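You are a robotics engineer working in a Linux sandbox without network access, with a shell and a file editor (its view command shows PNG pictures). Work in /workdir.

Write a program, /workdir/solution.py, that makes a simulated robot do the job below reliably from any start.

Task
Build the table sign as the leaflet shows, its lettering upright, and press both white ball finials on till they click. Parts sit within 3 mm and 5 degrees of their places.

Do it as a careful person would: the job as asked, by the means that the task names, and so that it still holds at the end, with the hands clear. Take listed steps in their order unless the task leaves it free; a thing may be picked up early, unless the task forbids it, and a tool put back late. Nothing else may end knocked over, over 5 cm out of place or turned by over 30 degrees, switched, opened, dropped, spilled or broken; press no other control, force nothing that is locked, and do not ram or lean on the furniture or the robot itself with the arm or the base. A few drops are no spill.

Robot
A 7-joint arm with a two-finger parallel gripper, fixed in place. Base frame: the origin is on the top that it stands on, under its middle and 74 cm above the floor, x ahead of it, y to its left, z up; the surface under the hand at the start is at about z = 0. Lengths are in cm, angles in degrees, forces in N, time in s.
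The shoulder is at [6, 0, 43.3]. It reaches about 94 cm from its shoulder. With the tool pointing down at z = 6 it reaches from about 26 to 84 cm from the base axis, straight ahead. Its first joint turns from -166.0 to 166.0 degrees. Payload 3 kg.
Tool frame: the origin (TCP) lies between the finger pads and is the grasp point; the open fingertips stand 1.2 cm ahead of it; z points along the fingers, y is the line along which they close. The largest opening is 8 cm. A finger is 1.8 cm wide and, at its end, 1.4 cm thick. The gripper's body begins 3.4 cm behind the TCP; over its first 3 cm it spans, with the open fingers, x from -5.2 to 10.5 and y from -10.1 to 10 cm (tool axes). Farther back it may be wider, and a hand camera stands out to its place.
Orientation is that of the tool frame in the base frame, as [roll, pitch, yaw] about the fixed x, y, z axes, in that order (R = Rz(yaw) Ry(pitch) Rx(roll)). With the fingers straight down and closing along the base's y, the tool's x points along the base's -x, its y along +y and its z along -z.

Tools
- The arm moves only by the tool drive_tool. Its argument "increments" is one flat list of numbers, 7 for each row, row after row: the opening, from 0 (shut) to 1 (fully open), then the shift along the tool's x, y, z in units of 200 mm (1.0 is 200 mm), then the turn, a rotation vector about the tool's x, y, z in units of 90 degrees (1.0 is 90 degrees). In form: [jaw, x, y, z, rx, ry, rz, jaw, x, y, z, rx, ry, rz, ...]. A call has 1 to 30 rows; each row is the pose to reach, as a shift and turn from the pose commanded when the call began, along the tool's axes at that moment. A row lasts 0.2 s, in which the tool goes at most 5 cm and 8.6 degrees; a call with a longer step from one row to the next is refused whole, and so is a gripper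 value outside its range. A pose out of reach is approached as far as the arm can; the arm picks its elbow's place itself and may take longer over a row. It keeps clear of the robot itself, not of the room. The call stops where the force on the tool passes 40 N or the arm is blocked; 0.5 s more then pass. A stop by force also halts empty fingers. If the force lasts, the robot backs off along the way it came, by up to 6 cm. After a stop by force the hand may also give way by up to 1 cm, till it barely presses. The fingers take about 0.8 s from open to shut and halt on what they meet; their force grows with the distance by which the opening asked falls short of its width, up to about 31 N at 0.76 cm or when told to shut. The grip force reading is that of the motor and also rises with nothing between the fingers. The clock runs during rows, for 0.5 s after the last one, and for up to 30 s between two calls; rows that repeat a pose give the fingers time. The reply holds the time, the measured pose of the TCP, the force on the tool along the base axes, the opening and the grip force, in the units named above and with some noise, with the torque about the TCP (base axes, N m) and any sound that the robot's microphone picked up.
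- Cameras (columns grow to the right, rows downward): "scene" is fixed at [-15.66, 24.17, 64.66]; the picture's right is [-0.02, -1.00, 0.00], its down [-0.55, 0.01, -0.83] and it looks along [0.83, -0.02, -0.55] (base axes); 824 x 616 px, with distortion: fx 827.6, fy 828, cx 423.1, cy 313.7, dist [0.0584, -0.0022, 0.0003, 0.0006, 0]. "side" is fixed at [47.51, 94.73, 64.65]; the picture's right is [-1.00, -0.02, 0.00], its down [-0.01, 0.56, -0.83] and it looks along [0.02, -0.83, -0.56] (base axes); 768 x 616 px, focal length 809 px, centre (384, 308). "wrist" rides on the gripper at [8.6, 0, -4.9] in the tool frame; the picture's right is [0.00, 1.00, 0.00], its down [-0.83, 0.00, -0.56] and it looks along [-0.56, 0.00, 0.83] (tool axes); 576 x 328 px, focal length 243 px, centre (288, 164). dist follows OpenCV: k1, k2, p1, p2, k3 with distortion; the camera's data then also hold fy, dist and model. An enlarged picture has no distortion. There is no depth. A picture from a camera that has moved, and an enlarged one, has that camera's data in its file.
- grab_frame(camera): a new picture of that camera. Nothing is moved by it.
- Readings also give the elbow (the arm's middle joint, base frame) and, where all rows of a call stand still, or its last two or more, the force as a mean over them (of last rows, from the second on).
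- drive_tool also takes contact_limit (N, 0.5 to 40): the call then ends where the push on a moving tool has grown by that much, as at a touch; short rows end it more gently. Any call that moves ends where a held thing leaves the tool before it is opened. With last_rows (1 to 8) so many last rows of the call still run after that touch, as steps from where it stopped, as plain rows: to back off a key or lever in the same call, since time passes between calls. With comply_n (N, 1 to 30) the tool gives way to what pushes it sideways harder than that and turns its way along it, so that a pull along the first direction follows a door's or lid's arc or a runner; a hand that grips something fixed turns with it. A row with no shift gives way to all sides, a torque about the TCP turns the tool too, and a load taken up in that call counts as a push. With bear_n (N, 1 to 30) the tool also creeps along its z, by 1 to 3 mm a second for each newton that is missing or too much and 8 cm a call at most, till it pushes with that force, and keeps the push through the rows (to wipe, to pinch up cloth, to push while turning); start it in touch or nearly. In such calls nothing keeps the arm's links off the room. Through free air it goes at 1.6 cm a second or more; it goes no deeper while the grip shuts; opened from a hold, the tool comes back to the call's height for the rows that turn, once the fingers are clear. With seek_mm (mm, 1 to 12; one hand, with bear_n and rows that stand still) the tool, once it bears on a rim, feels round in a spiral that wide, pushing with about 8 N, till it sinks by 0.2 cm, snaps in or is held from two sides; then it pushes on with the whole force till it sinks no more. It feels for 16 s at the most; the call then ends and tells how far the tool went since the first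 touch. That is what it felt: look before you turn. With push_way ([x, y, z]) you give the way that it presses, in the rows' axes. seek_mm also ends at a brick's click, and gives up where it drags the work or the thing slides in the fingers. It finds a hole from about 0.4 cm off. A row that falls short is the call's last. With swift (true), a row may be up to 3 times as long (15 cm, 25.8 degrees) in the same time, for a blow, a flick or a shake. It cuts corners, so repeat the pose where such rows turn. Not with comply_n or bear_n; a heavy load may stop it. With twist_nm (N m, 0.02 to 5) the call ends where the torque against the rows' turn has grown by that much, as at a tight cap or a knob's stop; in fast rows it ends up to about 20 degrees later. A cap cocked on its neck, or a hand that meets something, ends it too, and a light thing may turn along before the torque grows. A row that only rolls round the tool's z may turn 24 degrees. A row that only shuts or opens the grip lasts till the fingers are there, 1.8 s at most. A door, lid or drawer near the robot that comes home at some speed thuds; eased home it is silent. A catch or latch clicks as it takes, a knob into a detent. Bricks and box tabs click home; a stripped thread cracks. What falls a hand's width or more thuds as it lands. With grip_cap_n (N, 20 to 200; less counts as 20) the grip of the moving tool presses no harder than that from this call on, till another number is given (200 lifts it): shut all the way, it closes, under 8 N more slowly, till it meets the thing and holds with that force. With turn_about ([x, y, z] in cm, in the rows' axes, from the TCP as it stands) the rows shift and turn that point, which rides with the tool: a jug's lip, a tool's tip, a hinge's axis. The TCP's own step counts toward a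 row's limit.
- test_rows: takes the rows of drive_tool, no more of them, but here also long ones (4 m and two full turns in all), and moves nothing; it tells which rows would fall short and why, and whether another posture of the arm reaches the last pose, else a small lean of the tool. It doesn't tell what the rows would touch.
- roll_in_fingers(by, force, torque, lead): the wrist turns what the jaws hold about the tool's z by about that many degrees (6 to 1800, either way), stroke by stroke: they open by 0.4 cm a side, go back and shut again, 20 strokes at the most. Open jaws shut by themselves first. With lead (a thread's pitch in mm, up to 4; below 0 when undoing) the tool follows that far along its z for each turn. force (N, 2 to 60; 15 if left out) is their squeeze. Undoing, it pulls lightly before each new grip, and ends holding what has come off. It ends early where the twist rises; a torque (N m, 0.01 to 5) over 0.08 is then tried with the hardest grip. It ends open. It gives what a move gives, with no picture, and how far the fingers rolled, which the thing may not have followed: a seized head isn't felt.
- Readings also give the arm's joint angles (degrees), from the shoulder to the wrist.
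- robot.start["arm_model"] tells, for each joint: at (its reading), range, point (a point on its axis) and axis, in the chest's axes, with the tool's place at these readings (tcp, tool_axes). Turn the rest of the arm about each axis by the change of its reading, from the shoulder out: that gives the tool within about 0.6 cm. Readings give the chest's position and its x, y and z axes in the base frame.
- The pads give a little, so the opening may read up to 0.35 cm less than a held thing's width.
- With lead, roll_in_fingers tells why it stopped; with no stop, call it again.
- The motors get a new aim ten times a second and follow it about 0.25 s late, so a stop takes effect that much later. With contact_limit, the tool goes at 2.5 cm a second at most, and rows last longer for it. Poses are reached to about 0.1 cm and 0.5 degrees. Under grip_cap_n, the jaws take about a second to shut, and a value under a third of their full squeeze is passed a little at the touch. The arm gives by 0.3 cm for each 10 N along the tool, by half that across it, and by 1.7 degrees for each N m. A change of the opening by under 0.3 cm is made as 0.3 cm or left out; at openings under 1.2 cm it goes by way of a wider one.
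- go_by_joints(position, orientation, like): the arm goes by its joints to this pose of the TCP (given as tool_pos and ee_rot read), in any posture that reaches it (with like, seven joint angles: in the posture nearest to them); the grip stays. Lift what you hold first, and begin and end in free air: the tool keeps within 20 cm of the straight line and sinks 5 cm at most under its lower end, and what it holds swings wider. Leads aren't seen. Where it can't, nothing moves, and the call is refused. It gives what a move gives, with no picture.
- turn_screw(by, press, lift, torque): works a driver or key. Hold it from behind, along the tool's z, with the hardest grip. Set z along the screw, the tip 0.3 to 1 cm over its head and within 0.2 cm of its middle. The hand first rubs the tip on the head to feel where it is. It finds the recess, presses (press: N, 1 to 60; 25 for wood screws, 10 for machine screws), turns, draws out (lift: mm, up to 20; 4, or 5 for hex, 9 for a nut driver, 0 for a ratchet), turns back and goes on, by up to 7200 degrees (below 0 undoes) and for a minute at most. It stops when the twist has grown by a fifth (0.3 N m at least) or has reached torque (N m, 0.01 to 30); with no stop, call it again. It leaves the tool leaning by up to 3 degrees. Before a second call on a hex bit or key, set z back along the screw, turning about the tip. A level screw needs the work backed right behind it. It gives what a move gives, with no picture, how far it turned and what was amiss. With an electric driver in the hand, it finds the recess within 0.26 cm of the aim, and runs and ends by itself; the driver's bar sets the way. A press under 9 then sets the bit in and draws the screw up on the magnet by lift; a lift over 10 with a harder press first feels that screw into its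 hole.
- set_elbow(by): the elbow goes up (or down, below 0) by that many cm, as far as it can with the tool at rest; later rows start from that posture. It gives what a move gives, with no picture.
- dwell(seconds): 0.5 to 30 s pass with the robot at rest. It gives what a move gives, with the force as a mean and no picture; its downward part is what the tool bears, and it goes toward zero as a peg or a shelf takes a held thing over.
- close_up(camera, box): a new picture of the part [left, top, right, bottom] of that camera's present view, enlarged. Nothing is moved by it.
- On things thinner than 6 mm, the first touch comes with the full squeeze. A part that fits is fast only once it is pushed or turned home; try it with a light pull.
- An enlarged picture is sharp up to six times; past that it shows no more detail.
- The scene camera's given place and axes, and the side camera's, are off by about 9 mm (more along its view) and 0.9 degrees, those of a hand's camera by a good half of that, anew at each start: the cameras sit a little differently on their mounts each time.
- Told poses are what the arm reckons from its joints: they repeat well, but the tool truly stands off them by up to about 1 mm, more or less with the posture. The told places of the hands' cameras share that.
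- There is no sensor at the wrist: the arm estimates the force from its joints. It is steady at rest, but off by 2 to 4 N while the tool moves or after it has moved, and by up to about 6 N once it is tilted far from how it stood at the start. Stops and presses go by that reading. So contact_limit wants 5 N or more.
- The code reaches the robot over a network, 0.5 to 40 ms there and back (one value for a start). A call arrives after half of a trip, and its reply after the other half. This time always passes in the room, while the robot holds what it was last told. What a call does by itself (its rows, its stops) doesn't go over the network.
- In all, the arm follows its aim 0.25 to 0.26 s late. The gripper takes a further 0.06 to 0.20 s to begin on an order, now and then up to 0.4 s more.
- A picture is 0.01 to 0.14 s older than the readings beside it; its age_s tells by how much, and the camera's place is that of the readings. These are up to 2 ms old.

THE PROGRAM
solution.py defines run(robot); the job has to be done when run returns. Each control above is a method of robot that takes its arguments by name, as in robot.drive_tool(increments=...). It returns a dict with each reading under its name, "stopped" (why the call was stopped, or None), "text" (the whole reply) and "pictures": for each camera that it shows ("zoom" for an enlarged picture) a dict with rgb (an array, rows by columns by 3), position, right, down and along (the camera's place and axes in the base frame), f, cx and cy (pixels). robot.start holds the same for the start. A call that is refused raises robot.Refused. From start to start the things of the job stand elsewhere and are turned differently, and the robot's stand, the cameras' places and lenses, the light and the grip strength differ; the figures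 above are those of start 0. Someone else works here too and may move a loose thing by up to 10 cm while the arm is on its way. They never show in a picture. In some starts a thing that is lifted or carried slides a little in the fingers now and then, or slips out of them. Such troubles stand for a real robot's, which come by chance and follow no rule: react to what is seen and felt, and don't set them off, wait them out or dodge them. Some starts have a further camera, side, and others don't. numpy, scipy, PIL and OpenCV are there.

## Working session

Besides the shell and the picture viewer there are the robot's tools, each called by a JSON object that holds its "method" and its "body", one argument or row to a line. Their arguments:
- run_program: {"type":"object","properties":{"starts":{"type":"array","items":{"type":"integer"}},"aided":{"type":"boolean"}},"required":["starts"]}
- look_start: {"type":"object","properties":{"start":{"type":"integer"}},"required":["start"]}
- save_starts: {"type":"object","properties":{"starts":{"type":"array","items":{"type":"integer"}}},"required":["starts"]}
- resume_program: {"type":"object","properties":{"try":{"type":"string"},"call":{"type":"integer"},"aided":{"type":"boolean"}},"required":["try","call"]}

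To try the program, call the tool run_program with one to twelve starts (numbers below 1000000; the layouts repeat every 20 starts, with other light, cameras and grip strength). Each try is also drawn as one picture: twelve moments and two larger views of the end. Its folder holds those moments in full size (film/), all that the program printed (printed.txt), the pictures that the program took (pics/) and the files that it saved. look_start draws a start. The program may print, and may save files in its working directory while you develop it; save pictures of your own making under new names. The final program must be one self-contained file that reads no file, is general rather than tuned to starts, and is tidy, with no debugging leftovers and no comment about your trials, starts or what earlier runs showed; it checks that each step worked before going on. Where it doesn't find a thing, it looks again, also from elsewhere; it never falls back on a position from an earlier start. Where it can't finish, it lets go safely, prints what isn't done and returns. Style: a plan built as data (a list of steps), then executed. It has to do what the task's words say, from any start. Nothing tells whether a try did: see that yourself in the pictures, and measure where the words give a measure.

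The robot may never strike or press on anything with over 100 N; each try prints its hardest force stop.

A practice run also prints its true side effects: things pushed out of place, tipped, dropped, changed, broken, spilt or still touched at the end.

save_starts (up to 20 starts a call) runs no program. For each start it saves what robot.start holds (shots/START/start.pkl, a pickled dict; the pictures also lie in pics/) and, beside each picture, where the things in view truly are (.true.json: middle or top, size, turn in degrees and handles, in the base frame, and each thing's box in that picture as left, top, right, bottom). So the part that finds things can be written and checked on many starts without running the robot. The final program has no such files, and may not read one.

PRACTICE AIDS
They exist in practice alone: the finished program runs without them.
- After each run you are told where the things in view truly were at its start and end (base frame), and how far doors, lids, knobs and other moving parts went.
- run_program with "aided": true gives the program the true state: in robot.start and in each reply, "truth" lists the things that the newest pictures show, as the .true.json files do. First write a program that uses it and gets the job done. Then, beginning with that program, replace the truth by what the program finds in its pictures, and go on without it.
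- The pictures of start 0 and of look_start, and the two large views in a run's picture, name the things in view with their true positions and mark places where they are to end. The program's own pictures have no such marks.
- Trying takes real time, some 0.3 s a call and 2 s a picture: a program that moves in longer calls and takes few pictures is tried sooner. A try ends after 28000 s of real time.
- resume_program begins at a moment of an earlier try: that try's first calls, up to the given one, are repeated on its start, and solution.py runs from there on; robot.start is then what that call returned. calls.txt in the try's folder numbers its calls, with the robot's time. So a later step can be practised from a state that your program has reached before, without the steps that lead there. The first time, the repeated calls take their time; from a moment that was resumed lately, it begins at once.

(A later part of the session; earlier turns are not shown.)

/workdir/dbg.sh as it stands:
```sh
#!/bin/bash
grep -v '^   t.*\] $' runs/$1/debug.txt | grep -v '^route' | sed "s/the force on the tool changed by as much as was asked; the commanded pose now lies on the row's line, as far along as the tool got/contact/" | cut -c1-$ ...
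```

```bash
cd /workdir && cat src/j_build.py
```

```text
# ---------------------------------------------------------------- taking and putting down

Kind = namedtuple("Kind", "shape opening handle yaws host seats tip entry push")
"""How a part is handled: the fingers' opening round it; the point where they take it, and from which sides;
what takes it, and its places there; its leading point; how far above its place that meets the host; the last push."""

KINDS = {
    "post": Kind(POST, 4.2, (0, 0, 12.1), range(0, 360, 90), "foot",
                 [flat(0, 0, 0, yaw) @ flat(SOCKET_X, 0, FOOT_TOP - TENON) for yaw in (0, 180)], (0, 0, 0), TENON, 10),
    "board": Kind(BOARD, 2.5, (0, 0, 4.3), (0, 180), "foot",
                  [flat(0, 0, FOOT_TOP + BOARD_REST, yaw) for yaw in (0, 180)], (0, 0, -2), 11.0, 6),
    "finial": Kind(BALL, 3.6, (0, 0, BALL_MIDDLE), range(0, 360, 15), "post",
                   [flat(PEG_X, 0, POST_TOP, yaw) for yaw in range(0, 360, 30)], (0, 0, 0), 1.0, 28),
}

FINGERTIPS = box((-0.9, 0.9), (-3.5, 3.5), (1.2,))


def clear_of(floor, tool):
    """The tool's pose, raised as far as the fingertips need to stay off a surface at that height."""
    return raised(tool, max(0.0, floor + 0.25 - lowest(tool, FINGERTIPS)))


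def has_fallen(part):
    return lean_of(part.frame) > 15


def slant_of(tool):
    return 180 - lean_of(tool)


def grips_on(part):
    """The tool's poses that close the fingers squarely on a part, each with what it costs to hold it so.

    A finial is taken alike however it lies, and also a little askew, which helps in tight places.
    A fallen post may be taken anywhere along its shaft.
    """
    kind, frame = KINDS[part.name], part.frame
    handles, skews = [(kind.handle, 0)], [(np.eye(4), 0)]
    if part.name == "finial":
        frame = pose(part.middle() - kind.handle)
        skews += [(skew, 5) for way in (-1, 1) for skew in (pose((0.35 * way, 0, 0)), pose(turn=(5 * way, 0, 0)))]
    if part.name == "post" and has_fallen(part):
        handles += [(kind.handle - UP * lower, lower) for lower in (2, 4, 6, 8)]
    floor = max(0.0, lowest(part.frame, part.shape.corners) - 0.1)
    for (handle, cost), (skew, more), yaw, tilt in itertools.product(handles, skews, kind.yaws, range(-180, 180, 10)):
        tool = frame @ upright_tool(handle, yaw, tilt) @ skew
        if slant_of(tool) < 52:
            tool = clear_of(floor, tool)
            off = carry(inverse(tool) @ frame, handle)
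            if abs(off[0]) < 0.55 and off[2] < 0.8:
                yield tool, cost + more + slant_of(tool) ** 2 / 120


class Handler(Scout):
    """Takes loose parts, puts them down, and finds them again."""

    def ways_to_take(self, part, space):
        """The feasible grips on a part, each after its cost and the part."""
        ways = list(grips_on(part))
        if not ways:
            return []
        tools, costs = zip(*ways)
        costs += space.costs(list(map(space.descent, tools)), KINDS[part.name].opening, part)
        costs += 30 * space.hidden([raised(tool, HOVER) @ self.eyes.seat for tool in tools], part.middle(), part)
        costs += sum(30 * (np.array(tools)[:, :3, 1] @ closing) ** 4 for closing in part.bumps)
        return [(cost, part, inverse(part.frame) @ tool) for cost, tool in zip(costs, tools) if cost < FEASIBLE]

    def places(self, name):
        """The free places for a kind of part: the host and the pose on it."""
        kind = KINDS[name]
        taken = [part.frame[:3, 3] for part in self.named(name) if part.mounted]
        hosts = [host for host in self.named(kind.host) if host in self.sign()]
        return [(host, seat) for host in hosts for seat in kind.seats
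                if all(norm((host.frame @ seat)[:3, 3] - point) > 3 for point in taken)]

    def place_costs(self, name, grips):
        """For each free place and each grip, what it costs to mount the part there."""
        kind, places = KINDS[name], self.places(name)
        costs = []
        for host, group in itertools.groupby(places, key=lambda place: place[0]):
            tools = [host.frame @ seat @ grip for _, seat in group for grip in grips]
            costs.append(self.space.costs([[raised(tool, kind.entry + 3), tool] for tool in tools], kind.opening, host))
        return places, np.concatenate(costs).reshape(len(places), -1)

    def best_way(self, part):
        """The cost, the part and the grip on it that suit both the taking and the mounting best."""
        ways = sorted(self.ways_to_take(part, self.space), key=lambda way: way[0])[:60]
        if not ways:
            return np.inf, part, None
        costs = self.place_costs(part.name, [grip for _, _, grip in ways])[1].min(0) + [way[0] for way in ways]
        return costs.min(), *ways[costs.argmin()][1:]

    def see_loose(self, part):
        """Measures a part from just above it."""
        standing_post = part.name == "post" and not has_fallen(part)
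        views = self.pictures(part, POST.corners, POST_HEAD) if standing_post else self.pictures(part)
        level = on_table(0.25, 0.01 if part.name == "finial" else 1)
        spread = (0.2, 0.2, 0.05, 0.5, 0.5, 1) if has_fallen(part) else level
        seen = self.measure([part], views, spread, 0.6 if standing_post else 0.45)
        turned = seen and standing_post and self.check_groove(part, views[1:])
        part.home = part.frame
        if not seen:
            self.lose(part)
            raise Trouble(f"the {part.name} is not where it was seen")
        if turned:
            raise Trouble("the post's groove faces the other way")

    def see_held(self, part):
        """Measures how a part sits in the fingers, and looks more widely if it has slid in them."""
        self.check_grip()
        if part.name == "post":
            spots, play = (POST.solids[0], POST.solids[1], POST_HEAD), np.array((0.4, 0.03, 0.4, 0.2, 4, 0.3))
        elif part.name == "board":
            near = np.sign(carry(inverse(part.frame), self.eyes.seat[:3, 3])[0])
            spots, play = BOARD_EDGE * (near, 1, 1), np.array((0.4, 0.03, 0.4, 0.2, 4, 0.3))
        else:
            spots, play = (), np.array((0.2, 0.03, 0.2, 0.2, 1, 0.01))

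        def look(slack, spread):
            match = self.compare([part], self.pictures(part, *spots, slack=slack), spread)
            part.frame = match.change @ part.frame
            return match.quality, part.frame

        looks = [look(0.4, play)]
        if looks[0][0] < 0.72:
            look(2, play * (3, 1, 3, 1, 2, 1))
            looks.append(look(0.4, play))
        quality, part.frame = max(looks, key=lambda found: found[0])
        debug("TRUTH", truth(part.name))  # DEBUG
        if quality < 0.55:
            raise Trouble(f"the {part.name} is not seen in the fingers")

    def mind_elbow(self, goal, part):
        """Swings the elbow to its planned place, where the forearm would otherwise have too little room at the goal."""
        hand = self.hand
        planned = self.arm.solve([hand.aim])[0][0]
        gap, planned_gap = self.space.room(self.arm.solve([goal, goal], [hand.joints, planned])[0], hand.opening, part)
        debug("elbow", gap.round(1), planned_gap.round(1))  # DEBUG
        if gap < min(2.0, planned_gap - 0.1):
            self.arrived(hand.swing(hand.aim, planned))

    def take(self, part, grip):
        hand = self.hand
        hand.set_opening(KINDS[part.name].opening)
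        self.travel(raised(part.frame @ grip, HOVER))
        self.mind_elbow(part.frame @ grip, part)
        self.see_loose(part)
        goal = part.frame @ grip
        hand.go(raised(goal, HOVER - 2))
        if not hand.feel(goal):
            part.bumps.append(goal[:3, 1])
            raise Trouble(f"the fingers met something on the way to the {part.name}")
        hand.rest()
        hand.go(goal)
        hand.set_opening(0)
        error = inverse(hand.tool) @ goal
        held = pose(error[:3, 3], turn_of(error) * (0, 1, 0)) @ inverse(grip)
        part.frame, part.held = shifted(held, carry(held, part.shape.middle) * (0, -1, 0)), True
        self.check_grip()
        if not hand.go(raised(hand.aim, 5), 1.0):
            self.check_grip()
            raise Trouble(f"the {part.name} does not come up")
        hand.rest()
        self.see_held(part)
        if norm((part.frame @ grip)[:3, 3]) > 1.3:
            raise Trouble(f"the {part.name} has slid far in the fingers")

    def let_go(self, opening):
        self.hand.set_opening(opening)
        self.hand.go(raised(self.hand.aim, HOVER), 1.5)
        self.hand.rest()

    def put_down(self, part, place):
        """Lowers the held part till it bears at a place, and lets go. How it then rests is yet to be seen."""
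        tool = clear_of(0.2, place @ inverse(part.frame))
        self.travel(raised(tool, HOVER))
        self.hand.feel(raised(tool, -0.25), 0.3)
        part.home = place
        self.lose(part)
        self.let_go(KINDS[part.name].opening)

    def foreseen(self):
        """The space as it will be when the posts and the board stand in the foot."""
        space, foot = copy.copy(self.space), self.named("foot")[0].frame
        space.parts = [part for part in space.parts if part.name not in ("post", "board")]
        space.parts += [Part(name, KINDS[name].shape, foot @ seat)
                        for name in ("post", "board") for seat in KINDS[name].seats]
        return space

    def free_spots(self, part):
        """Yields points on the bare table, well within reach and away from everything but the part, the best first."""
        ways = list(itertools.product(range(32, 66, 3), self.bearing + np.arange(-60, 61, 4)))
        points = np.array([self.arm.base + flat(0, 0, 0, bearing)[:3, 0] * radius for radius, bearing in ways])
        fence = self.space.fence()
        gaps = [other.shape.distance(carry(inverse(other.frame), points + 2 * UP))
                for other in self.space.standing() + self.foreseen().standing() if other is not part]
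        gaps = np.min([*gaps, -(points[:, :2] @ fence[:, :2].T + fence[:, 2]).max(1)], axis=0)
        bare = self.bare(points[:, None] + lathe([(radius, 0) for radius in (2, 5, 8, 11)])).mean(2).max(0)
        merit = 2 * np.minimum(gaps, 16) + 60 * bare - np.abs(norm(points - self.arm.base) - 50) / 4
        merit += self.space.chance(len(points)) - norm(points - part.middle()) / 10
        least = merit.max() - 12
        while merit.max() > least:
            point = points[merit.argmax()]
            debug("free spot", point.round(), gaps[merit.argmax()], bare[merit.argmax()])  # DEBUG
            merit[norm(points - point) < 6] = least
            yield point

    def way_aside(self, part, point):
        """The cost, the grip on a part and the tool's pose at a point that leave it there as upright as the hand can.

        What cannot be stood up from where it lies is laid on its side.
        """
        slants = range(-90, 91, 10) if has_fallen(part) else range(-20, 21, 10)
        tools = [upright_tool(point, yaw, tilt) for yaw in range(0, 360, 30) for tilt in slants]

        @functools.lru_cache(None)
        def costs_at(height):
            runs = [[raised(tool, height + HOVER), raised(tool, height)] for tool in tools]
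            return self.space.costs(runs, KINDS[part.name].opening, part)

        @functools.lru_cache(None)
        def cost_after(yaw):
            return min(self.best_way(Part(part.name, part.shape, flat(*point, yaw)))[0], FEASIBLE)

        ways = []
        for cost, _, grip in self.ways_to_take(part, self.space):
            leans = np.array([lean_of(tool @ inverse(grip)) for tool in tools])
            if part.name == "post":
                costs = np.where(np.abs(leans - 90) < 5, costs_at(1.7) + FEASIBLE, np.inf)
                for k in np.flatnonzero(leans < 5):
                    yaw = round(heading((tools[k] @ inverse(grip))[:3, 0]) / 30) * 30
                    costs[k] = costs_at(round(grip[2, 3]))[k] + cost_after(yaw)
            else:
                costs = costs_at(1.7) + np.where(leans < 34, leans, FEASIBLE + np.abs(leans - 85))
            ways.append((cost + costs.min(), grip, tools[costs.argmin()]))
        return min(ways, key=lambda way: way[0], default=(np.inf, None, None))

    def plan_aside(self, part):
        """The grip and the tool's pose for the first free spot where a part can be stood up, else for the easiest."""
        ways = []
        for point in itertools.islice(self.free_spots(part), 4):
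            self.space.sites.append(point[:2])
            ways.append(self.way_aside(part, point))
            if ways[-1][0] < FEASIBLE:
                break
        cost, grip, tool = min(ways, key=lambda way: way[0])
        if cost > 3 * FEASIBLE:
            raise Trouble(f"the hand has no room to move the {part.name}")
        debug("set aside", round(cost), "pick slant", round(180 - lean_of(part.frame @ grip)), "handle %.1f" % grip[2, 3], "put slant", round(180 - lean_of(tool)), "lean", round(lean_of(part.frame)), "->", round(lean_of(tool @ inverse(grip))))  # DEBUG
        return grip, tool

    def set_aside(self, part):
        grip, tool = self.plan_aside(part)
        self.take(part, grip)
        place = tool @ part.frame
        place = levelled(place) if lean_of(place) < 15 else place
        centring = (tool[:3, 3] - carry(place, part.shape.middle)) * (1, 1, 0)
        self.put_down(part, shifted(place, centring - UP * lowest(place, part.shape.corners)))
        self.find_missing()

    def in_place(self, part):
        """Whether a part sits at a place that is free. A finial counts from when it is on its peg."""
        offsets = [inverse(host.frame @ seat) @ part.frame for host, seat in self.places(part.name)]
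        if part.name == "finial":
            return any(norm(offset[:3, 3]) < 0.7 for offset in offsets)
        return any(norm(carry(offset, part.shape.middle) - part.shape.middle) < 0.3 and norm(turn_of(offset)) < 5
                   for offset in offsets)

    def find_missing(self):
        """Finds each part that was moved, was put down or has slipped from the fingers."""
        while self.missing:
            part = self.missing[0]
            self.hand.set_opening(MAX_OPENING if part.name == "board" else KINDS[part.name].opening)
            seats = [host.frame @ seat for host, seat in self.places(part.name)]
            distinct = {tuple(seat[:2, 3].round()): seat for seat in seats}
            likely = list(distinct.values()) + ([] if part.name == "finial" else [part.home])
            if not any(self.examine(part, guesses) for guesses in self.leads(part, likely)):
                raise Trouble(f"the {part.name} could not be found again")
            part.frame = raised(part.frame, max(0.0, -lowest(part.frame, part.shape.corners)))
            if part.name == "finial" and lean_of(part.frame) < 25:
                part.frame = flat(*part.middle()[:2], part.frame[2, 3] if part.frame[2, 3] > 1 else 0)
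            part.mounted = self.in_place(part)
            self.space.parts.append(self.missing.pop(0))

    def recover(self):
        """After a setback: puts back what the hand holds, and looks for what has gone astray."""
        self.rise(self.hand.tool[2, 3] + 3)
        self.space.widen()
        if self.load():
            self.put_down(self.load(), self.load().home)
        self.find_missing()
        self.space.widen()

    def withdraw(self):
        """Sets down whatever the hand still holds, right where it is, and takes the hand away."""
        if self.load():
            self.hand.feel(raised(self.hand.aim, 1.5 - self.hand.aim[2, 3]))
            self.let_go(KINDS[self.load().name].opening)
        self.rise(SIDE_VIEW_HEIGHT)


# ---------------------------------------------------------------- building

class Builder(Handler):
    """Mounts the parts."""

    def make_room(self):
        """Moves each finial aside that the hand could hardly get at once the sign stands."""
        for ball in self.named("finial"):
            now, later = (min((way[0] for way in self.ways_to_take(ball, space)), default=FEASIBLE)
                          for space in (self.space, self.foreseen()))
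            debug("room for ball", show(ball.frame), now, later)  # DEBUG
            if later > max(15, now + 5):
                self.set_aside(ball)

    def see_sign(self, spread):
        sign = self.sign()
        seen = self.measure(sign, self.pictures(sign[0]), spread, 0.6 if len(sign) < 4 else 0.45)
        debug("TRUTH", truth("foot"))  # DEBUG
        return seen

    def bring(self, part):
        """Carries the held part to high above a free place, and returns that."""
        for _ in range(3):
            places, costs = self.place_costs(part.name, [inverse(part.frame)])
            if costs.min() > FEASIBLE:
                raise Trouble(f"the hand has no room to mount the {part.name}")
            host, seat = places[costs.argmin()]
            place = host.frame @ seat
            self.travel(raised(place, 20 - lowest(place, part.shape.corners)) @ inverse(part.frame))
            self.see_held(part)
            if self.see_sign(on_table(0.5, 1.5)):
                return host, seat
            self.find_sign()
        raise Trouble("the foot is not where it was seen")

    def line_up(self, part, host, seat):
        """Takes the held part to just short of its host, and measures both from there."""
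        hand = self.hand
        free = hand.feel(raised(host.frame @ seat, KINDS[part.name].entry + 1.3) @ inverse(part.frame))
        if not free:
            hand.go(raised(hand.aim, 1.5))
        hand.rest()
        self.see_held(part)
        if not self.see_sign(on_table(0.2, 0.5)):
            raise Trouble("the foot is not where it was seen")
        if host.mounted and not self.measure([host], self.pictures(host, POST_HEAD, slack=0.4), on_table(0.15, 0.5)):
            raise Trouble("the peg is not seen")

    def lower(self, part, place, height, step):
        """Lowers the held part without turning it, steering its leading point to the height above its place."""
        hand, tip = self.hand, KINDS[part.name].tip
        hand.aim = hand.tool
        way = carry(raised(place, height), tip) - carry(part.at(hand.tool), tip)
        free = hand.feel(shifted(hand.aim, way), step)
        self.check_grip()
        debug("lower to", height, "free", free, "left", np.round(carry(part.at(hand.tool), tip) - carry(place, tip), 2), np.round(turn_of(inverse(place) @ part.at(hand.tool)), 1))  # DEBUG
        return free

    def press(self, force):
        """Pushes the held part down till it clicks or bears the force, and eases off.

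        The arm gives sideways under load, which would lean the posts, so each short stroke steers against that.
        """
        hand = self.hand
        start, clicks, idle = hand.tool, hand.clicks, hand.force[2]
        for _ in range(8):
            hand.go(shifted(hand.aim, (start - hand.tool)[:3, 3] * (1, 1, 0) - 0.2 * UP), 0.1)
            debug("stroke", (hand.tool - start)[:3, 3].round(2), hand.force[2], hand.clicks)  # DEBUG
            if hand.clicks > clicks or hand.force[2] - idle > force:
                break
        hand.go(raised(start, (hand.tool - start)[2, 3]), 0.15)
        debug("eased", (hand.tool - start)[:3, 3].round(2), hand.force[2], hand.clicks)  # DEBUG

    def insert(self, part, place):
        """Lowers the held part by feel and pushes it home. Tells whether it went in; if not, it is lifted off."""
        hand, kind = self.hand, KINDS[part.name]
        hand.go(raised(place, kind.entry + 1.0) @ inverse(part.frame))
        hand.rest()
        for height in (kind.entry + 0.6, kind.entry + 0.25, *np.arange(kind.entry - 0.5, 0.6, -1.5), -0.8):
            if not self.lower(part, place, height, 0.15 if abs(height - kind.entry) < 1 else 0.3):
                break
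        left = (part.at(hand.tool) - place)[2, 3]
        if left < 0.7:
            self.press(kind.push)
        else:
            hand.go(raised(hand.aim, 0.5))
        return left < 0.7

    def mount(self, part):
        kind = KINDS[part.name]
        host, seat = self.bring(part)
        for aside in ((0, 0), (0, 0), (0.1, 0), (-0.1, 0), (0, 0.1), (0, -0.1)):
            self.line_up(part, host, seat)
            if self.insert(part, host.frame @ seat @ flat(*aside)):
                break
        else:
            raise Trouble(f"the {part.name} does not go in")
        part.frame, part.held = host.frame @ seat, False
        self.let_go(kind.opening)
        seen = self.measure([part], self.pictures(part), (0.2, 0.2, 0.05, 0.01, 0.01, 0.5))
        debug("TRUTH", truth(part.name))  # DEBUG
        part.mounted = seen and self.in_place(part)
        if not part.mounted:
            self.lose(part)
            raise Trouble(f"the {part.name} is not seen in its place")

    def add(self, name, count):
        """Mounts parts of a kind till so many are on the sign. A fallen or awkward one is first stood up elsewhere."""
        for _ in range(10):
            loose = [part for part in self.named(name) if not part.mounted]
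            if len(self.named(name)) - len(loose) >= count:
                return
            ways = [(np.inf, part, None) for part in loose
                    if name != "board" and has_fallen(part) and self.ways_to_take(part, self.space)]
            cost, part, grip = min(ways or map(self.best_way, loose), key=lambda way: way[0])
            debug("best grip", name, round(cost, 1), grip is not None and show(grip))  # DEBUG
            if cost < 2 * FEASIBLE:
                self.take(part, grip)
                self.mount(part)
            elif name == "board":
                raise Trouble("the hand cannot get at the board where it lies")
            else:
                self.set_aside(part)
        raise Trouble(f"the {name} does not stay upright")

    def click_home(self, count):
        """Unless so many finials have clicked, presses on those on the pegs with the shut fingertips."""
        hand = self.hand
        for ball in [part for part in self.named("finial") if part.mounted]:
            if hand.clicks >= count:
                return
            top = carry(ball.frame, UP * BALL_TOP)
            tools = [upright_tool(top, yaw, tilt) @ pose(-1.2 * UP)
                     for yaw in range(0, 360, 30) for tilt in (-10, 0, 10)]
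            costs = self.space.costs([[raised(tool, HOVER), tool] for tool in tools], 0, ball)
            tool = tools[np.argmin(costs + [slant_of(tool) for tool in tools])]
            hand.set_opening(0)
            self.travel(raised(tool, HOVER))
            hand.feel(raised(tool, -1.5), 0.2)
            self.press(KINDS["finial"].push)
            self.let_go(KINDS["finial"].opening)
        if hand.clicks < count:
            raise Trouble("no click was heard")

    def inspect(self):
        """Looks at the whole sign from three sides."""
        sign = self.sign()
        points = np.vstack([carry(part.frame, part.shape.corners) for part in sign])
        views = self.around(points.mean(0), lambda: self.eyes.close(points, 1))
        self.register(sign, views)
        if not all(self.compare([part], views, (0.15, 0.15, 0.15, 1, 1, 1)).quality > 0.5 for part in sign):
            raise Trouble("not all parts are seen in their places")


# ---------------------------------------------------------------- the plan

Step = namedtuple("Step", "goal action arguments", defaults=[()])

PLAN = [
    Step("find the foot, the posts and the board", Builder.survey),
    Step("find the finials", Builder.find_finials),
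    Step("find the wall behind the table", Builder.find_wall),
    Step("keep the finials within reach", Builder.make_room),
    Step("stand the first post in the foot", Builder.add, ("post", 1)),
    Step("stand the second post in the foot", Builder.add, ("post", 2)),
    Step("slide the board down the grooves", Builder.add, ("board", 1)),
    Step("put the first finial on", Builder.add, ("finial", 1)),
    Step("have the first finial click home", Builder.click_home, (1,)),
    Step("put the second finial on", Builder.add, ("finial", 2)),
    Step("have the second finial click home", Builder.click_home, (2,)),
    Step("check the finished sign", Builder.inspect),
]
ATTEMPTS = 10


def carry_out(builder, step, failures):
    """Tries a step, and after a setback again. Tells whether it worked."""
    for attempt in range(ATTEMPTS):
        builder.space.setbacks = min(attempt, 5)
        try:
            if attempt:
                builder.recover()
            step.action(builder, *step.arguments)
            return True
        except failures as trouble:
            print(f"Setback while trying to {step.goal}: {trouble}.")
            debug("TROUBLE", trouble, truth("", "scene"), truth("", "wrist"))  # DEBUG
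    return False


def run(robot):
    start_debug(robot)  # DEBUG
    builder, undone = Builder(robot), list(PLAN)
    try:
        while undone and carry_out(builder, undone[0], (Trouble, robot.Refused)):
            undone.pop(0)
            debug("=====", undone[0].goal if undone else "end", truth("", "scene"))  # DEBUG
    finally:
        builder.withdraw()
        print("Not done: " + "; ".join(step.goal for step in undone) + "." if undone else "The sign is built.")
    save_log()  # DEBUG
```

```bash
cd /workdir && ./dbg.sh 056_start611 | sed -n 150,260p | grep -v '^lower to [0-9]*\.[0-9]* free True' | cut -c1-200; ls runs/056_start611/pics | sed -n 50,75p
```

```text
   t 470.6 p [2.2, 70.85, 15.61] F [1.4, 1.2, 2.2] w 0.29 q [82, 58, 18, 70, -21, 67, -11] ["stopped in row 2: contact"]
lower to -0.8 free False left [ 0.05 -0.03  1.43] [ 0.1 -0.1 -0. ]
fit ['board'] held q 0.92 [-0.03 -0.01  0.11] [ 0.1  0.1 -0. ] -> ([2.17, 70.63, 21.3], [0.1, 0.1, 115.1]) n386 L82
TRUTH [('board', [2.3, 70.7, 20.1], -65.0, 2)]
fit ['foot', 'post', 'post']  q 0.88 [-0.01  0.05 -0.  ] [ 0. -0.  0.] -> ([2.19, 70.63, -0.02], [0.0, -0.0, 115.0]) n256 L83
TRUTH [('foot', [2.3, 70.7, 1.6], 115.0, 0)]
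   t 495.1 p [2.3, 70.8, 15.6] F [1.2, 1.5, 0.8] w 0.29 q [82, 58, 18, 70, -21, 67, -11] ["stopped in row 3: contact"]
lower to -0.8 free False left [0.07 0.05 1.31] [ 0.2  0.  -0. ]
fit ['board'] held q 0.90 [ 0.03  0.02 -0.14] [-0.1 -0.1 -0. ] -> ([2.06, 70.6, 21.62], [-0.3, 0.2, 115.0]) n238 L87
TRUTH [('board', [2.2, 70.7, 20.3], -65.0, 2)]
fit ['foot', 'post', 'post']  q 0.91 [-0.01  0.    0.  ] [ 0. -0. -0.] -> ([2.19, 70.63, -0.02], [0.0, -0.0, 115.0]) n257 L88
TRUTH [('foot', [2.3, 70.7, 1.6], 115.0, 0)]
   t 519.6 p [2.02, 70.79, 15.6] F [0.6, 0.6, 1.8] w 0.29 q [82, 58, 18, 71, -22, 66, -11] ["stopped in row 2: contact"]
lower to -0.8 free False left [-0.03  0.04  1.45] [-0.4 -0.3  0.1]
fit ['board'] held q 0.88 [-0.06 -0.01  0.27] [ 0.2  0.3 -0.2] -> ([2.18, 70.66, 21.18], [-0.4, -0.1, 115.0]) n388 L92
TRUTH [('board', [2.3, 70.8, 20.1], -65.0, 2)]
fit ['foot', 'post', 'post']  q 0.88 [-0.   -0.02 -0.  ] [ 0. -0.  0.] -> ([2.18, 70.61, -0.02], [0.0, -0.0, 115.0]) n256 L93
TRUTH [('foot', [2.3, 70.7, 1.6], 115.0, 0)]
   t 544.8 p [2.3, 70.97, 15.64] F [1.2, 1.1, 0.9] w 0.29 q [82, 58, 19, 69, -21, 68, -11] ["stopped in row 4: contact"]
lower to -0.8 free False left [0.03 0.06 1.22] [ 0.2  0.4 -0. ]
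TROUBLE the board does not go in [('foot', [2.3, 70.7, 1.6], 115.0, 0), ('post', [-0.5, 76.7, 8.7], 114.0, 0), ('post', [5.2, 64.7, 8.7], -64.0, 0), ('board', [2.3, 70.7, 9.8], -65.0, 2), ('inial', [3
   t 569.6 p [27.55, 37.13, 16.23] F [1.2, 1.4, -1.0] w 0.22 q [52, 17, 8, 142, -14, 32, -16] ["stopped in row 10: contact"]
fit ['board']  q 0.50 [-0.54 -0.48 -0.02] [-0.1 -3.2  1.1] -> ([26.89, 36.42, 7.17], [-2.6, -2.4, 89.8]) n1339 L96
fit ['board']  q 0.79 [ 0.05  0.28 -0.02] [-0. -0. -0.] -> ([26.95, 36.7, 7.16], [-2.6, -2.4, 89.8]) n422 L96
fit ['board']  q 0.80 [ 0.04 -0.02 -0.03] [ 0. -0. -0.] -> ([26.93, 36.4, 7.14], [-2.6, -2.4, 89.8]) n497 L96
fit ['board']  q 0.86 [ 0.31  0.17 -0.  ] [-0. -0. -0.] -> ([27.21, 36.59, 7.17], [-2.6, -2.4, 89.8]) n420 L96
fit ['board']  q 0.82 [ 0.02  0.02 -0.02] [-0.1 -0.2  0. ] -> ([26.91, 36.44, 7.15], [-2.8, -2.5, 89.8]) n1340 L96
EXAMINED board q 0.82 [26.91 36.44  7.15] lean 3 [(3, 489)] [('board', [27.2, 36.5, 7.2], -90.0, 4)]
lettering [1.35 0.18 0.2  0.3 ]
best grip board 7.5 ([0.0, 0.0, 4.3], [-0.0, -170.0, -0.0])
elbow 1.3 1.3
fit ['board']  q 0.88 [ 0.19 -0.   -0.  ] [ 0.  -0.  -0.3] -> ([27.1, 36.44, 7.15], [-2.8, -2.5, 89.6]) n262 L97
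fit ['board'] held q 0.91 [ 0.01  0.01 -0.02] [0.  0.1 0.1] -> ([27.06, 36.48, 12.16], [-2.8, -2.5, 89.4]) n370 L101
TRUTH [('board', [27.1, 36.6, 12.2], -90.0, 3)]
fit ['board'] held q 0.91 [-0.01 -0.02  0.03] [ 0.1 -0.5  0.2] -> ([2.14, 70.54, 26.48], [0.3, 0.2, 115.0]) n369 L105
TRUTH [('board', [2.2, 70.6, 26.6], -65.0, 0)]
fit ['foot', 'post', 'post']  q 0.91 [-0.01  0.01  0.  ] [ 0.  -0.  -0.1] -> ([2.17, 70.63, -0.02], [0.0, -0.0, 114.9]) n266 L106
TRUTH [('foot', [2.3, 70.7, 1.6], 115.0, 0)]
fit ['board'] held q 0.87 [ 0.   -0.    0.01] [-0.   0.1  0. ] -> ([2.21, 70.67, 21.45], [-0.0, -0.3, 114.5]) n372 L110
TRUTH [('board', [2.3, 70.7, 21.6], -65.0, 0)]
fit ['foot', 'post', 'post']  q 0.92 [ 0.07  0.   -0.  ] [ 0.  -0.  -0.1] -> ([2.24, 70.63, -0.02], [-0.0, -0.0, 114.8]) n257 L111
TRUTH [('foot', [2.3, 70.7, 1.6], 115.0, 0)]
   t 687.3 p [2.27, 70.64, 13.41] F [3.0, 1.3, 1.8] w 0.29 q [84, 58, 13, 73, -17, 61, -13] ["stopped in row 8: contact"]
lower to -0.8 free False left [ 0.    0.01 -0.08] [0.3 0.  0.2]
stroke [-0.03 -0.01 -0.02] 5.0 0
stroke [-0.01  0.03 -0.02] 9.2 0
eased [-0.01 -0.02 -0.01] 1.9 0
fit ['board']  q 0.94 [-0.03 -0.08  0.01] [ 0.  -0.   0.2] -> ([2.21, 70.55, 9.19], [-0.0, -0.0, 115.0]) n249 L112
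TRUTH [('board', [2.3, 70.7, 9.2], -65.0, 0)]
===== put the first finial on [('foot', [2.3, 70.7, 1.6], 115.0, 0), ('post', [-0.5, 76.7, 8.7], 115.0, 0), ('post', [5.1, 64.7, 8.7], -64.0, 0), ('board', [2.3, 70.7, 9.2], -65.0, 0), ('inial', [36.7
best grip finial 1.9 ([0.0, 0.0, 1.59], [170.8, 45.8, -14.9])
elbow 2.8 2.8
fit ['finial']  q 0.86 [ 0.21  0.31 -0.02] [ 0.  0. -0.] -> ([36.66, 38.23, -0.02], [0.0, 0.0, -0.0]) n61 L113
fit ['finial'] held q 0.88 [-0.08  0.    0.09] [ 0. -0. -0.] -> ([36.56, 38.17, 4.84], [-0.0, 0.0, -0.0]) n37 L114
TRUTH [('inial', [36.6, 38.2, 6.0], -57.0, 1), ('inial', [6.1, 44.2, 1.1], -39.0, 0)]
fit ['finial'] held q 0.95 [ 0.   -0.   -0.02] [-0.  -0.1  0. ] -> ([-0.73, 77.1, 19.92], [-0.0, 0.3, -95.5]) n37 L115
TRUTH [('inial', [-0.7, 77.1, 21.2], -127.0, 1), ('inial', [6.1, 44.2, 1.1], -39.0, 0)]
fit ['foot', 'post', 'post', 'board']  q 0.68 [-0.02  0.06 -0.  ] [ 0. -0.  1.] -> ([2.21, 70.69, -0.02], [-0.0, -0.0, 115.8]) n248 L116
TRUTH [('foot', [2.3, 70.7, 1.6], 115.0, 0)]
fit ['finial'] held q 0.92 [-0.01  0.    0.  ] [-0.  -0.1  0. ] -> ([-0.84, 77.26, 17.18], [0.0, 0.5, -94.6]) n37 L117
TRUTH [('inial', [-0.8, 77.3, 18.4], -126.0, 1), ('inial', [6.1, 44.2, 1.1], -39.0, 0)]
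fit ['foot', 'post', 'post', 'board']  q 0.69 [ 0.02 -0.   -0.  ] [ 0.  -0.  -0.2] -> ([2.23, 70.69, -0.02], [-0.0, -0.0, 115.6]) n236 L118
TRUTH [('foot', [2.3, 70.7, 1.6], 115.0, 0)]
fit ['post']  q 0.92 [ 0.05 -0.06 -0.01] [-0.   0.  -0.8] -> ([-0.55, 76.66, 1.27], [-0.0, -0.0, 114.5]) n112 L119
   t 760.5 p [-0.74, 77.06, 16.71] F [1.2, 2.7, 1.3] w 2.21 q [86, 56, 12, 75, -10, 41, -16] ["stopped in row 7: contact"]
lower to -0.8 free False left [-0.02  0.04  0.12] [ 0.1 -0.  -0. ]
stroke [-0.01  0.05 -0.01] 4.0 0
079_zoom.png
080_zoom.json
080_zoom.png
090_zoom.json
090_zoom.png
091_zoom.json
091_zoom.png
092_zoom.json
092_zoom.png
093_wrist.json
093_wrist.png
101_zoom.json
101_zoom.png
102_zoom.json
102_zoom.png
103_zoom.json
103_zoom.png
104_wrist.json
104_wrist.png
105_zoom.json
105_zoom.png
106_wrist.json
106_wrist.png
111_zoom.json
111_zoom.png
112_zoom.json
```

```bash
cd /workdir && cat src/c_kit.py src/g_eyes.py
```

```text
# ---------------------------------------------------------------- the kit's parts

MAX_OPENING = 8.0
FOOT_TOP, SOCKET_X = 3.2, 6.65
TENON, POST_TOP, PEG_X, PEG_TOP = 1.8, 13.6, 0.5, 14.6
RACK_TOP, RACK_X = 2.55, 3.2
EASEL_TOP, BOARD_IN_EASEL, BOARD_REST, BOARD_THICKNESS = 3.1, 7.2, 6.0, 0.35
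BALL_MIDDLE, BALL_TOP = 1.1, 2.2


def slab(length, width, top, corner, openings=()):
    """A block that lies on the table. Shadows blur its lower edges, so only the upper ones count."""
    corners = prism(rounded(length, width, corner), (0, top))
    edges = [edge for edge in solid_edges(corners) if min(edge[0][2], edge[1][2]) > 0]
    return Shape([corners], edges + [edge for opening in openings for edge in rim(*opening, top)], 0.3)


def post_shape():
    """Upright, the origin under the tenon and the groove toward -x."""
    shaft = box((-1.1, 1.1), (-0.9, 0.9), (TENON, POST_TOP))
    tenon = np.vstack([box((-0.7, 0.7), (-0.6, 0.6), (0.12, TENON)), box((-0.58, 0.58), (-0.48, 0.48), (0,))])
    peg = lathe([(0.3, POST_TOP), (0.3, PEG_TOP - 0.2), (0.2, PEG_TOP)], PEG_X)
    edges = [e for e in solid_edges(shaft) if not (e[0][0] < 0 and e[1][0] < 0 and e[0][2] == e[1][2])]
    edges += [e for e in solid_edges(tenon) if min(e[0][2], e[1][2]) < TENON]
    edges += [e for e in solid_edges(peg) if max(e[0][2], e[1][2]) > POST_TOP]
    edges.append((np.array((-0.1, -0.3, POST_TOP)), np.array((-0.1, 0.3, POST_TOP)), UP, UP, True))
    for z, (y, end) in itertools.product((TENON, POST_TOP), ((-0.9, -0.5), (0.9, 0.5))):
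        edges.append((np.array((-1.1, y, z)), np.array((-1.1, end, z)), (-1, 0, 0), UP * np.sign(z - 7), True))
    return Shape([shaft, tenon, peg], edges, 0.12)


def board_outline():
    """Upright in the x-z plane, the origin at its middle."""
    eighth = np.array([(0, 6.48), (0.3, 6.08), (0.5, 5.9), (0.8, 5.68), (1.1, 5.56), (1.4, 5.53), (1.8, 5.55),
                       (2.3, 5.67), (2.8, 5.82), (3.3, 5.94), (3.8, 5.99), (4.2, 5.97), (4.6, 5.85), (5.0, 5.63),
                       (5.33, 5.33)])
    quarter = np.vstack([eighth, eighth[-2:0:-1, ::-1]])
    quarter = np.c_[quarter[:, 0], np.zeros(len(quarter)), quarter[:, 1]]
    return np.vstack([carry(pose(turn=(0, angle, 0)), quarter) for angle in (0, 90, 180, 270)])


def board_shape():
    outline = board_outline()
    across, half = np.array([0.0, 1.0, 0.0]), BOARD_THICKNESS / 2
    normals = unit(np.cross(np.roll(outline, -1, 0) - outline, across))
    edges = []
    for a, b, normal, last in zip(outline, np.roll(outline, -1, 0), normals, np.roll(normals, 1, 0)):
        edges += [(a + half * face, b + half * face, normal, face, True) for face in (across, -across)]
        edges += [(a - half * across, a + half * across, normal, last, normal @ last < 0.5)] * 3
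    core, points = rounded(11, 11, 1.5), [(6.45, 0), (0, 6.45), (-6.45, 0), (0, -6.45)]
    lobes = [rounded(4, 4, 1.9) + (x, z) for x in (-3.93, 3.93) for z in (-3.93, 3.93)]
    return Shape([prism(part, (-half, half))[:, (0, 2, 1)] for part in (core, points, *lobes)], edges, 0.1)


def ball_shape():
    """Upright, the origin in the mouth of its hole. The solid ends above the hole's bevel, which it must not hide."""
    profile = [(0.81, 0), (1.09, 0.4), (1.18, BALL_MIDDLE), (1.09, 1.55), (0.87, 1.9), (0.56, 2.13), (0.15, BALL_TOP)]
    edges = [(a, b, one, two, a[2] == b[2] == 0) for a, b, one, two, _ in solid_edges(lathe(profile))]
    for ring in (lathe([(0.43, 0)]), lathe([(0.32, 0.09)])):
        edges += [(a, b, -UP, -UP, True) for a, b in zip(ring, np.roll(ring, -1, 0))]
    return Shape([lathe([(0.81, 0.09), *profile[1:]])], edges, 0.15)


def leaflet_shape():
    """A card that leans back over a base plate, its print toward -y."""
    front, ridge, back = (-9.65, 0.35), (5.5, 26.45), (9.75, 0.1)
    corners = np.array([(x, y, z) for x in (-21, 21) for y, z in (front, ridge, back)], float)
    pairs = ((0, 3), (1, 4), (2, 5), (0, 1), (3, 4), (0, 2), (3, 5))
    return Shape([corners], [(corners[a], corners[b], UP, UP, True) for a, b in pairs], 0.7)


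def finger_shape(side):
    """One finger in the tool frame, its pad's face at y = 0."""
    pad = box((-0.9, 0.9), (0, side * 1.44), (-0.45, 1.2))
    stem = np.vstack([box((-0.9, 0.9), (side * 0.8, side * 1.6), (-0.45,)),
                      box((-1.05, 1.05), (side * 0.9, side * 3), (-3.4,))])
    return Shape([pad, stem], [])


def finger_lines(side):
    """The edges of a finger that the wrist camera sees."""
    lines = np.array([(0.788, 0.080, 1.105, 0.810, 1.360, 1.103), (0.898, 0.943, -0.417, 0.885, 0.950, 0.763),
                      (0.892, 1.438, -0.417, 0.893, 1.427, 0.763), (0.876, 0.300, -0.475, 0.871, 0.850, -0.478),
                      (-0.869, 0.060, -0.477, -0.876, 0.800, -0.493), (-0.803, 0.809, -0.524, 0.797, 0.806, -0.531),
                      (0.914, 1.588, -0.578, 0.962, 1.997, -1.262), (-0.804, -0.012, -0.492, -0.353, -0.004, -0.492)])
    core = box((-0.1, 0.1), (side * 0.4, side * 0.5), (0.3, 0.4))
    front = (1, 0, 0)
    return Shape([core], [(a, b, front, front, True) for a, b in lines.reshape(-1, 2, 3) * (1, side, 1)], 0.04)


FOOT = slab(20, 8, FOOT_TOP, 0.6, [(-SOCKET_X, 1.44, 1.24), (SOCKET_X, 1.44, 1.24), (0, 2.56, 0.52)])
RACK = slab(13, 6, RACK_TOP, 0.3)
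EASEL = slab(15, 4.45, EASEL_TOP, 0.3, [(0, 13.1, 0.44)])
POST = post_shape()
BOARD = board_shape()
BALL = ball_shape()
LEAFLET = leaflet_shape()
PLINTH = Shape([box((-20, 15.5), (-12, 24), (5.5, 10.5)), box((-12, 15), (-9, 9), (0, 30))], [])
MAST = Shape([prism(rounded(7, 7, 3) + (-15, 18.5), (10, 100))], [])
FINGERS = {side: finger_shape(side) for side in (-1, 1)}
FINGER_LINES = {side: finger_lines(side) for side in (-1, 1)}

POST_HEAD = box((-1.1, 1.1), (-0.9, 0.9), (POST_TOP - 1.5, PEG_TOP))
BOARD_EDGE = np.array([[(6, 0, -3.8), (6, 0, 3.8)], [(6, 0, 3.8), (5.3, 0, 5.3)],
                       [(5.3, 0, 5.3), (3.8, 0, 6)], [(3.8, 0, 6), (1, 0, 5.6)]])

GROUPS = {
    "foot": [("foot", FOOT, np.eye(4))],
    "rack": [("rack", RACK, np.eye(4))] + [("post", POST, flat(x, 0, 0.7)) for x in (-RACK_X, RACK_X)],
    "easel": [("easel", EASEL, np.eye(4)), ("board", BOARD, flat(0, 0, BOARD_IN_EASEL))],
    "finial": [("finial", BALL, np.eye(4))],
}


# ---------------------------------------------------------------- the cameras

class Eyes:
    """Takes pictures, with the arm at rest. seat is the wrist camera's pose in the tool frame."""

    def __init__(self, robot, hand):
        self.robot, self.hand = robot, hand
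        self.first = robot.start["pictures"]
        self.seat = inverse(hand.tool) @ camera_pose(self.first["wrist"])

    def view(self, camera, picture):
        frame = self.hand.tool @ self.seat if camera == "wrist" else camera_pose(picture)
        view = View(picture, frame, self.hand.tool, self.hand.opening)
        view.camera, view.picture = camera, picture  # DEBUG
        return view

    def whole(self, camera="wrist"):
        return logged(self.view(camera, self.robot.grab_frame(camera=camera)["pictures"][camera]))

    def close(self, points, slack):
        """An enlarged wrist picture of the points and slack cm around them, or None where they are out of view."""
        wide = self.view("wrist", self.first["wrist"])
        pixels = wide.project(points)
        inside = wide.shows(pixels)
        if not inside.any():
            return None
        pad = slack * wide.focus[0] / norm(points[inside] - wide.eye).mean()
        pixels = np.clip(pixels, 0, wide.size)
        low, high = pixels.min(0) - pad, pixels.max(0) + pad
        half = wide.size / 2 * np.clip(((high - low) / wide.size).max(), 1 / 6, 0.95)
        middle = np.clip((low + high) / 2, half, wide.size - half)
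        window = np.r_[middle - half, middle + half].astype(int).tolist()
        return logged(self.view("wrist", self.robot.close_up(camera="wrist", box=window)["pictures"]["zoom"]))
```

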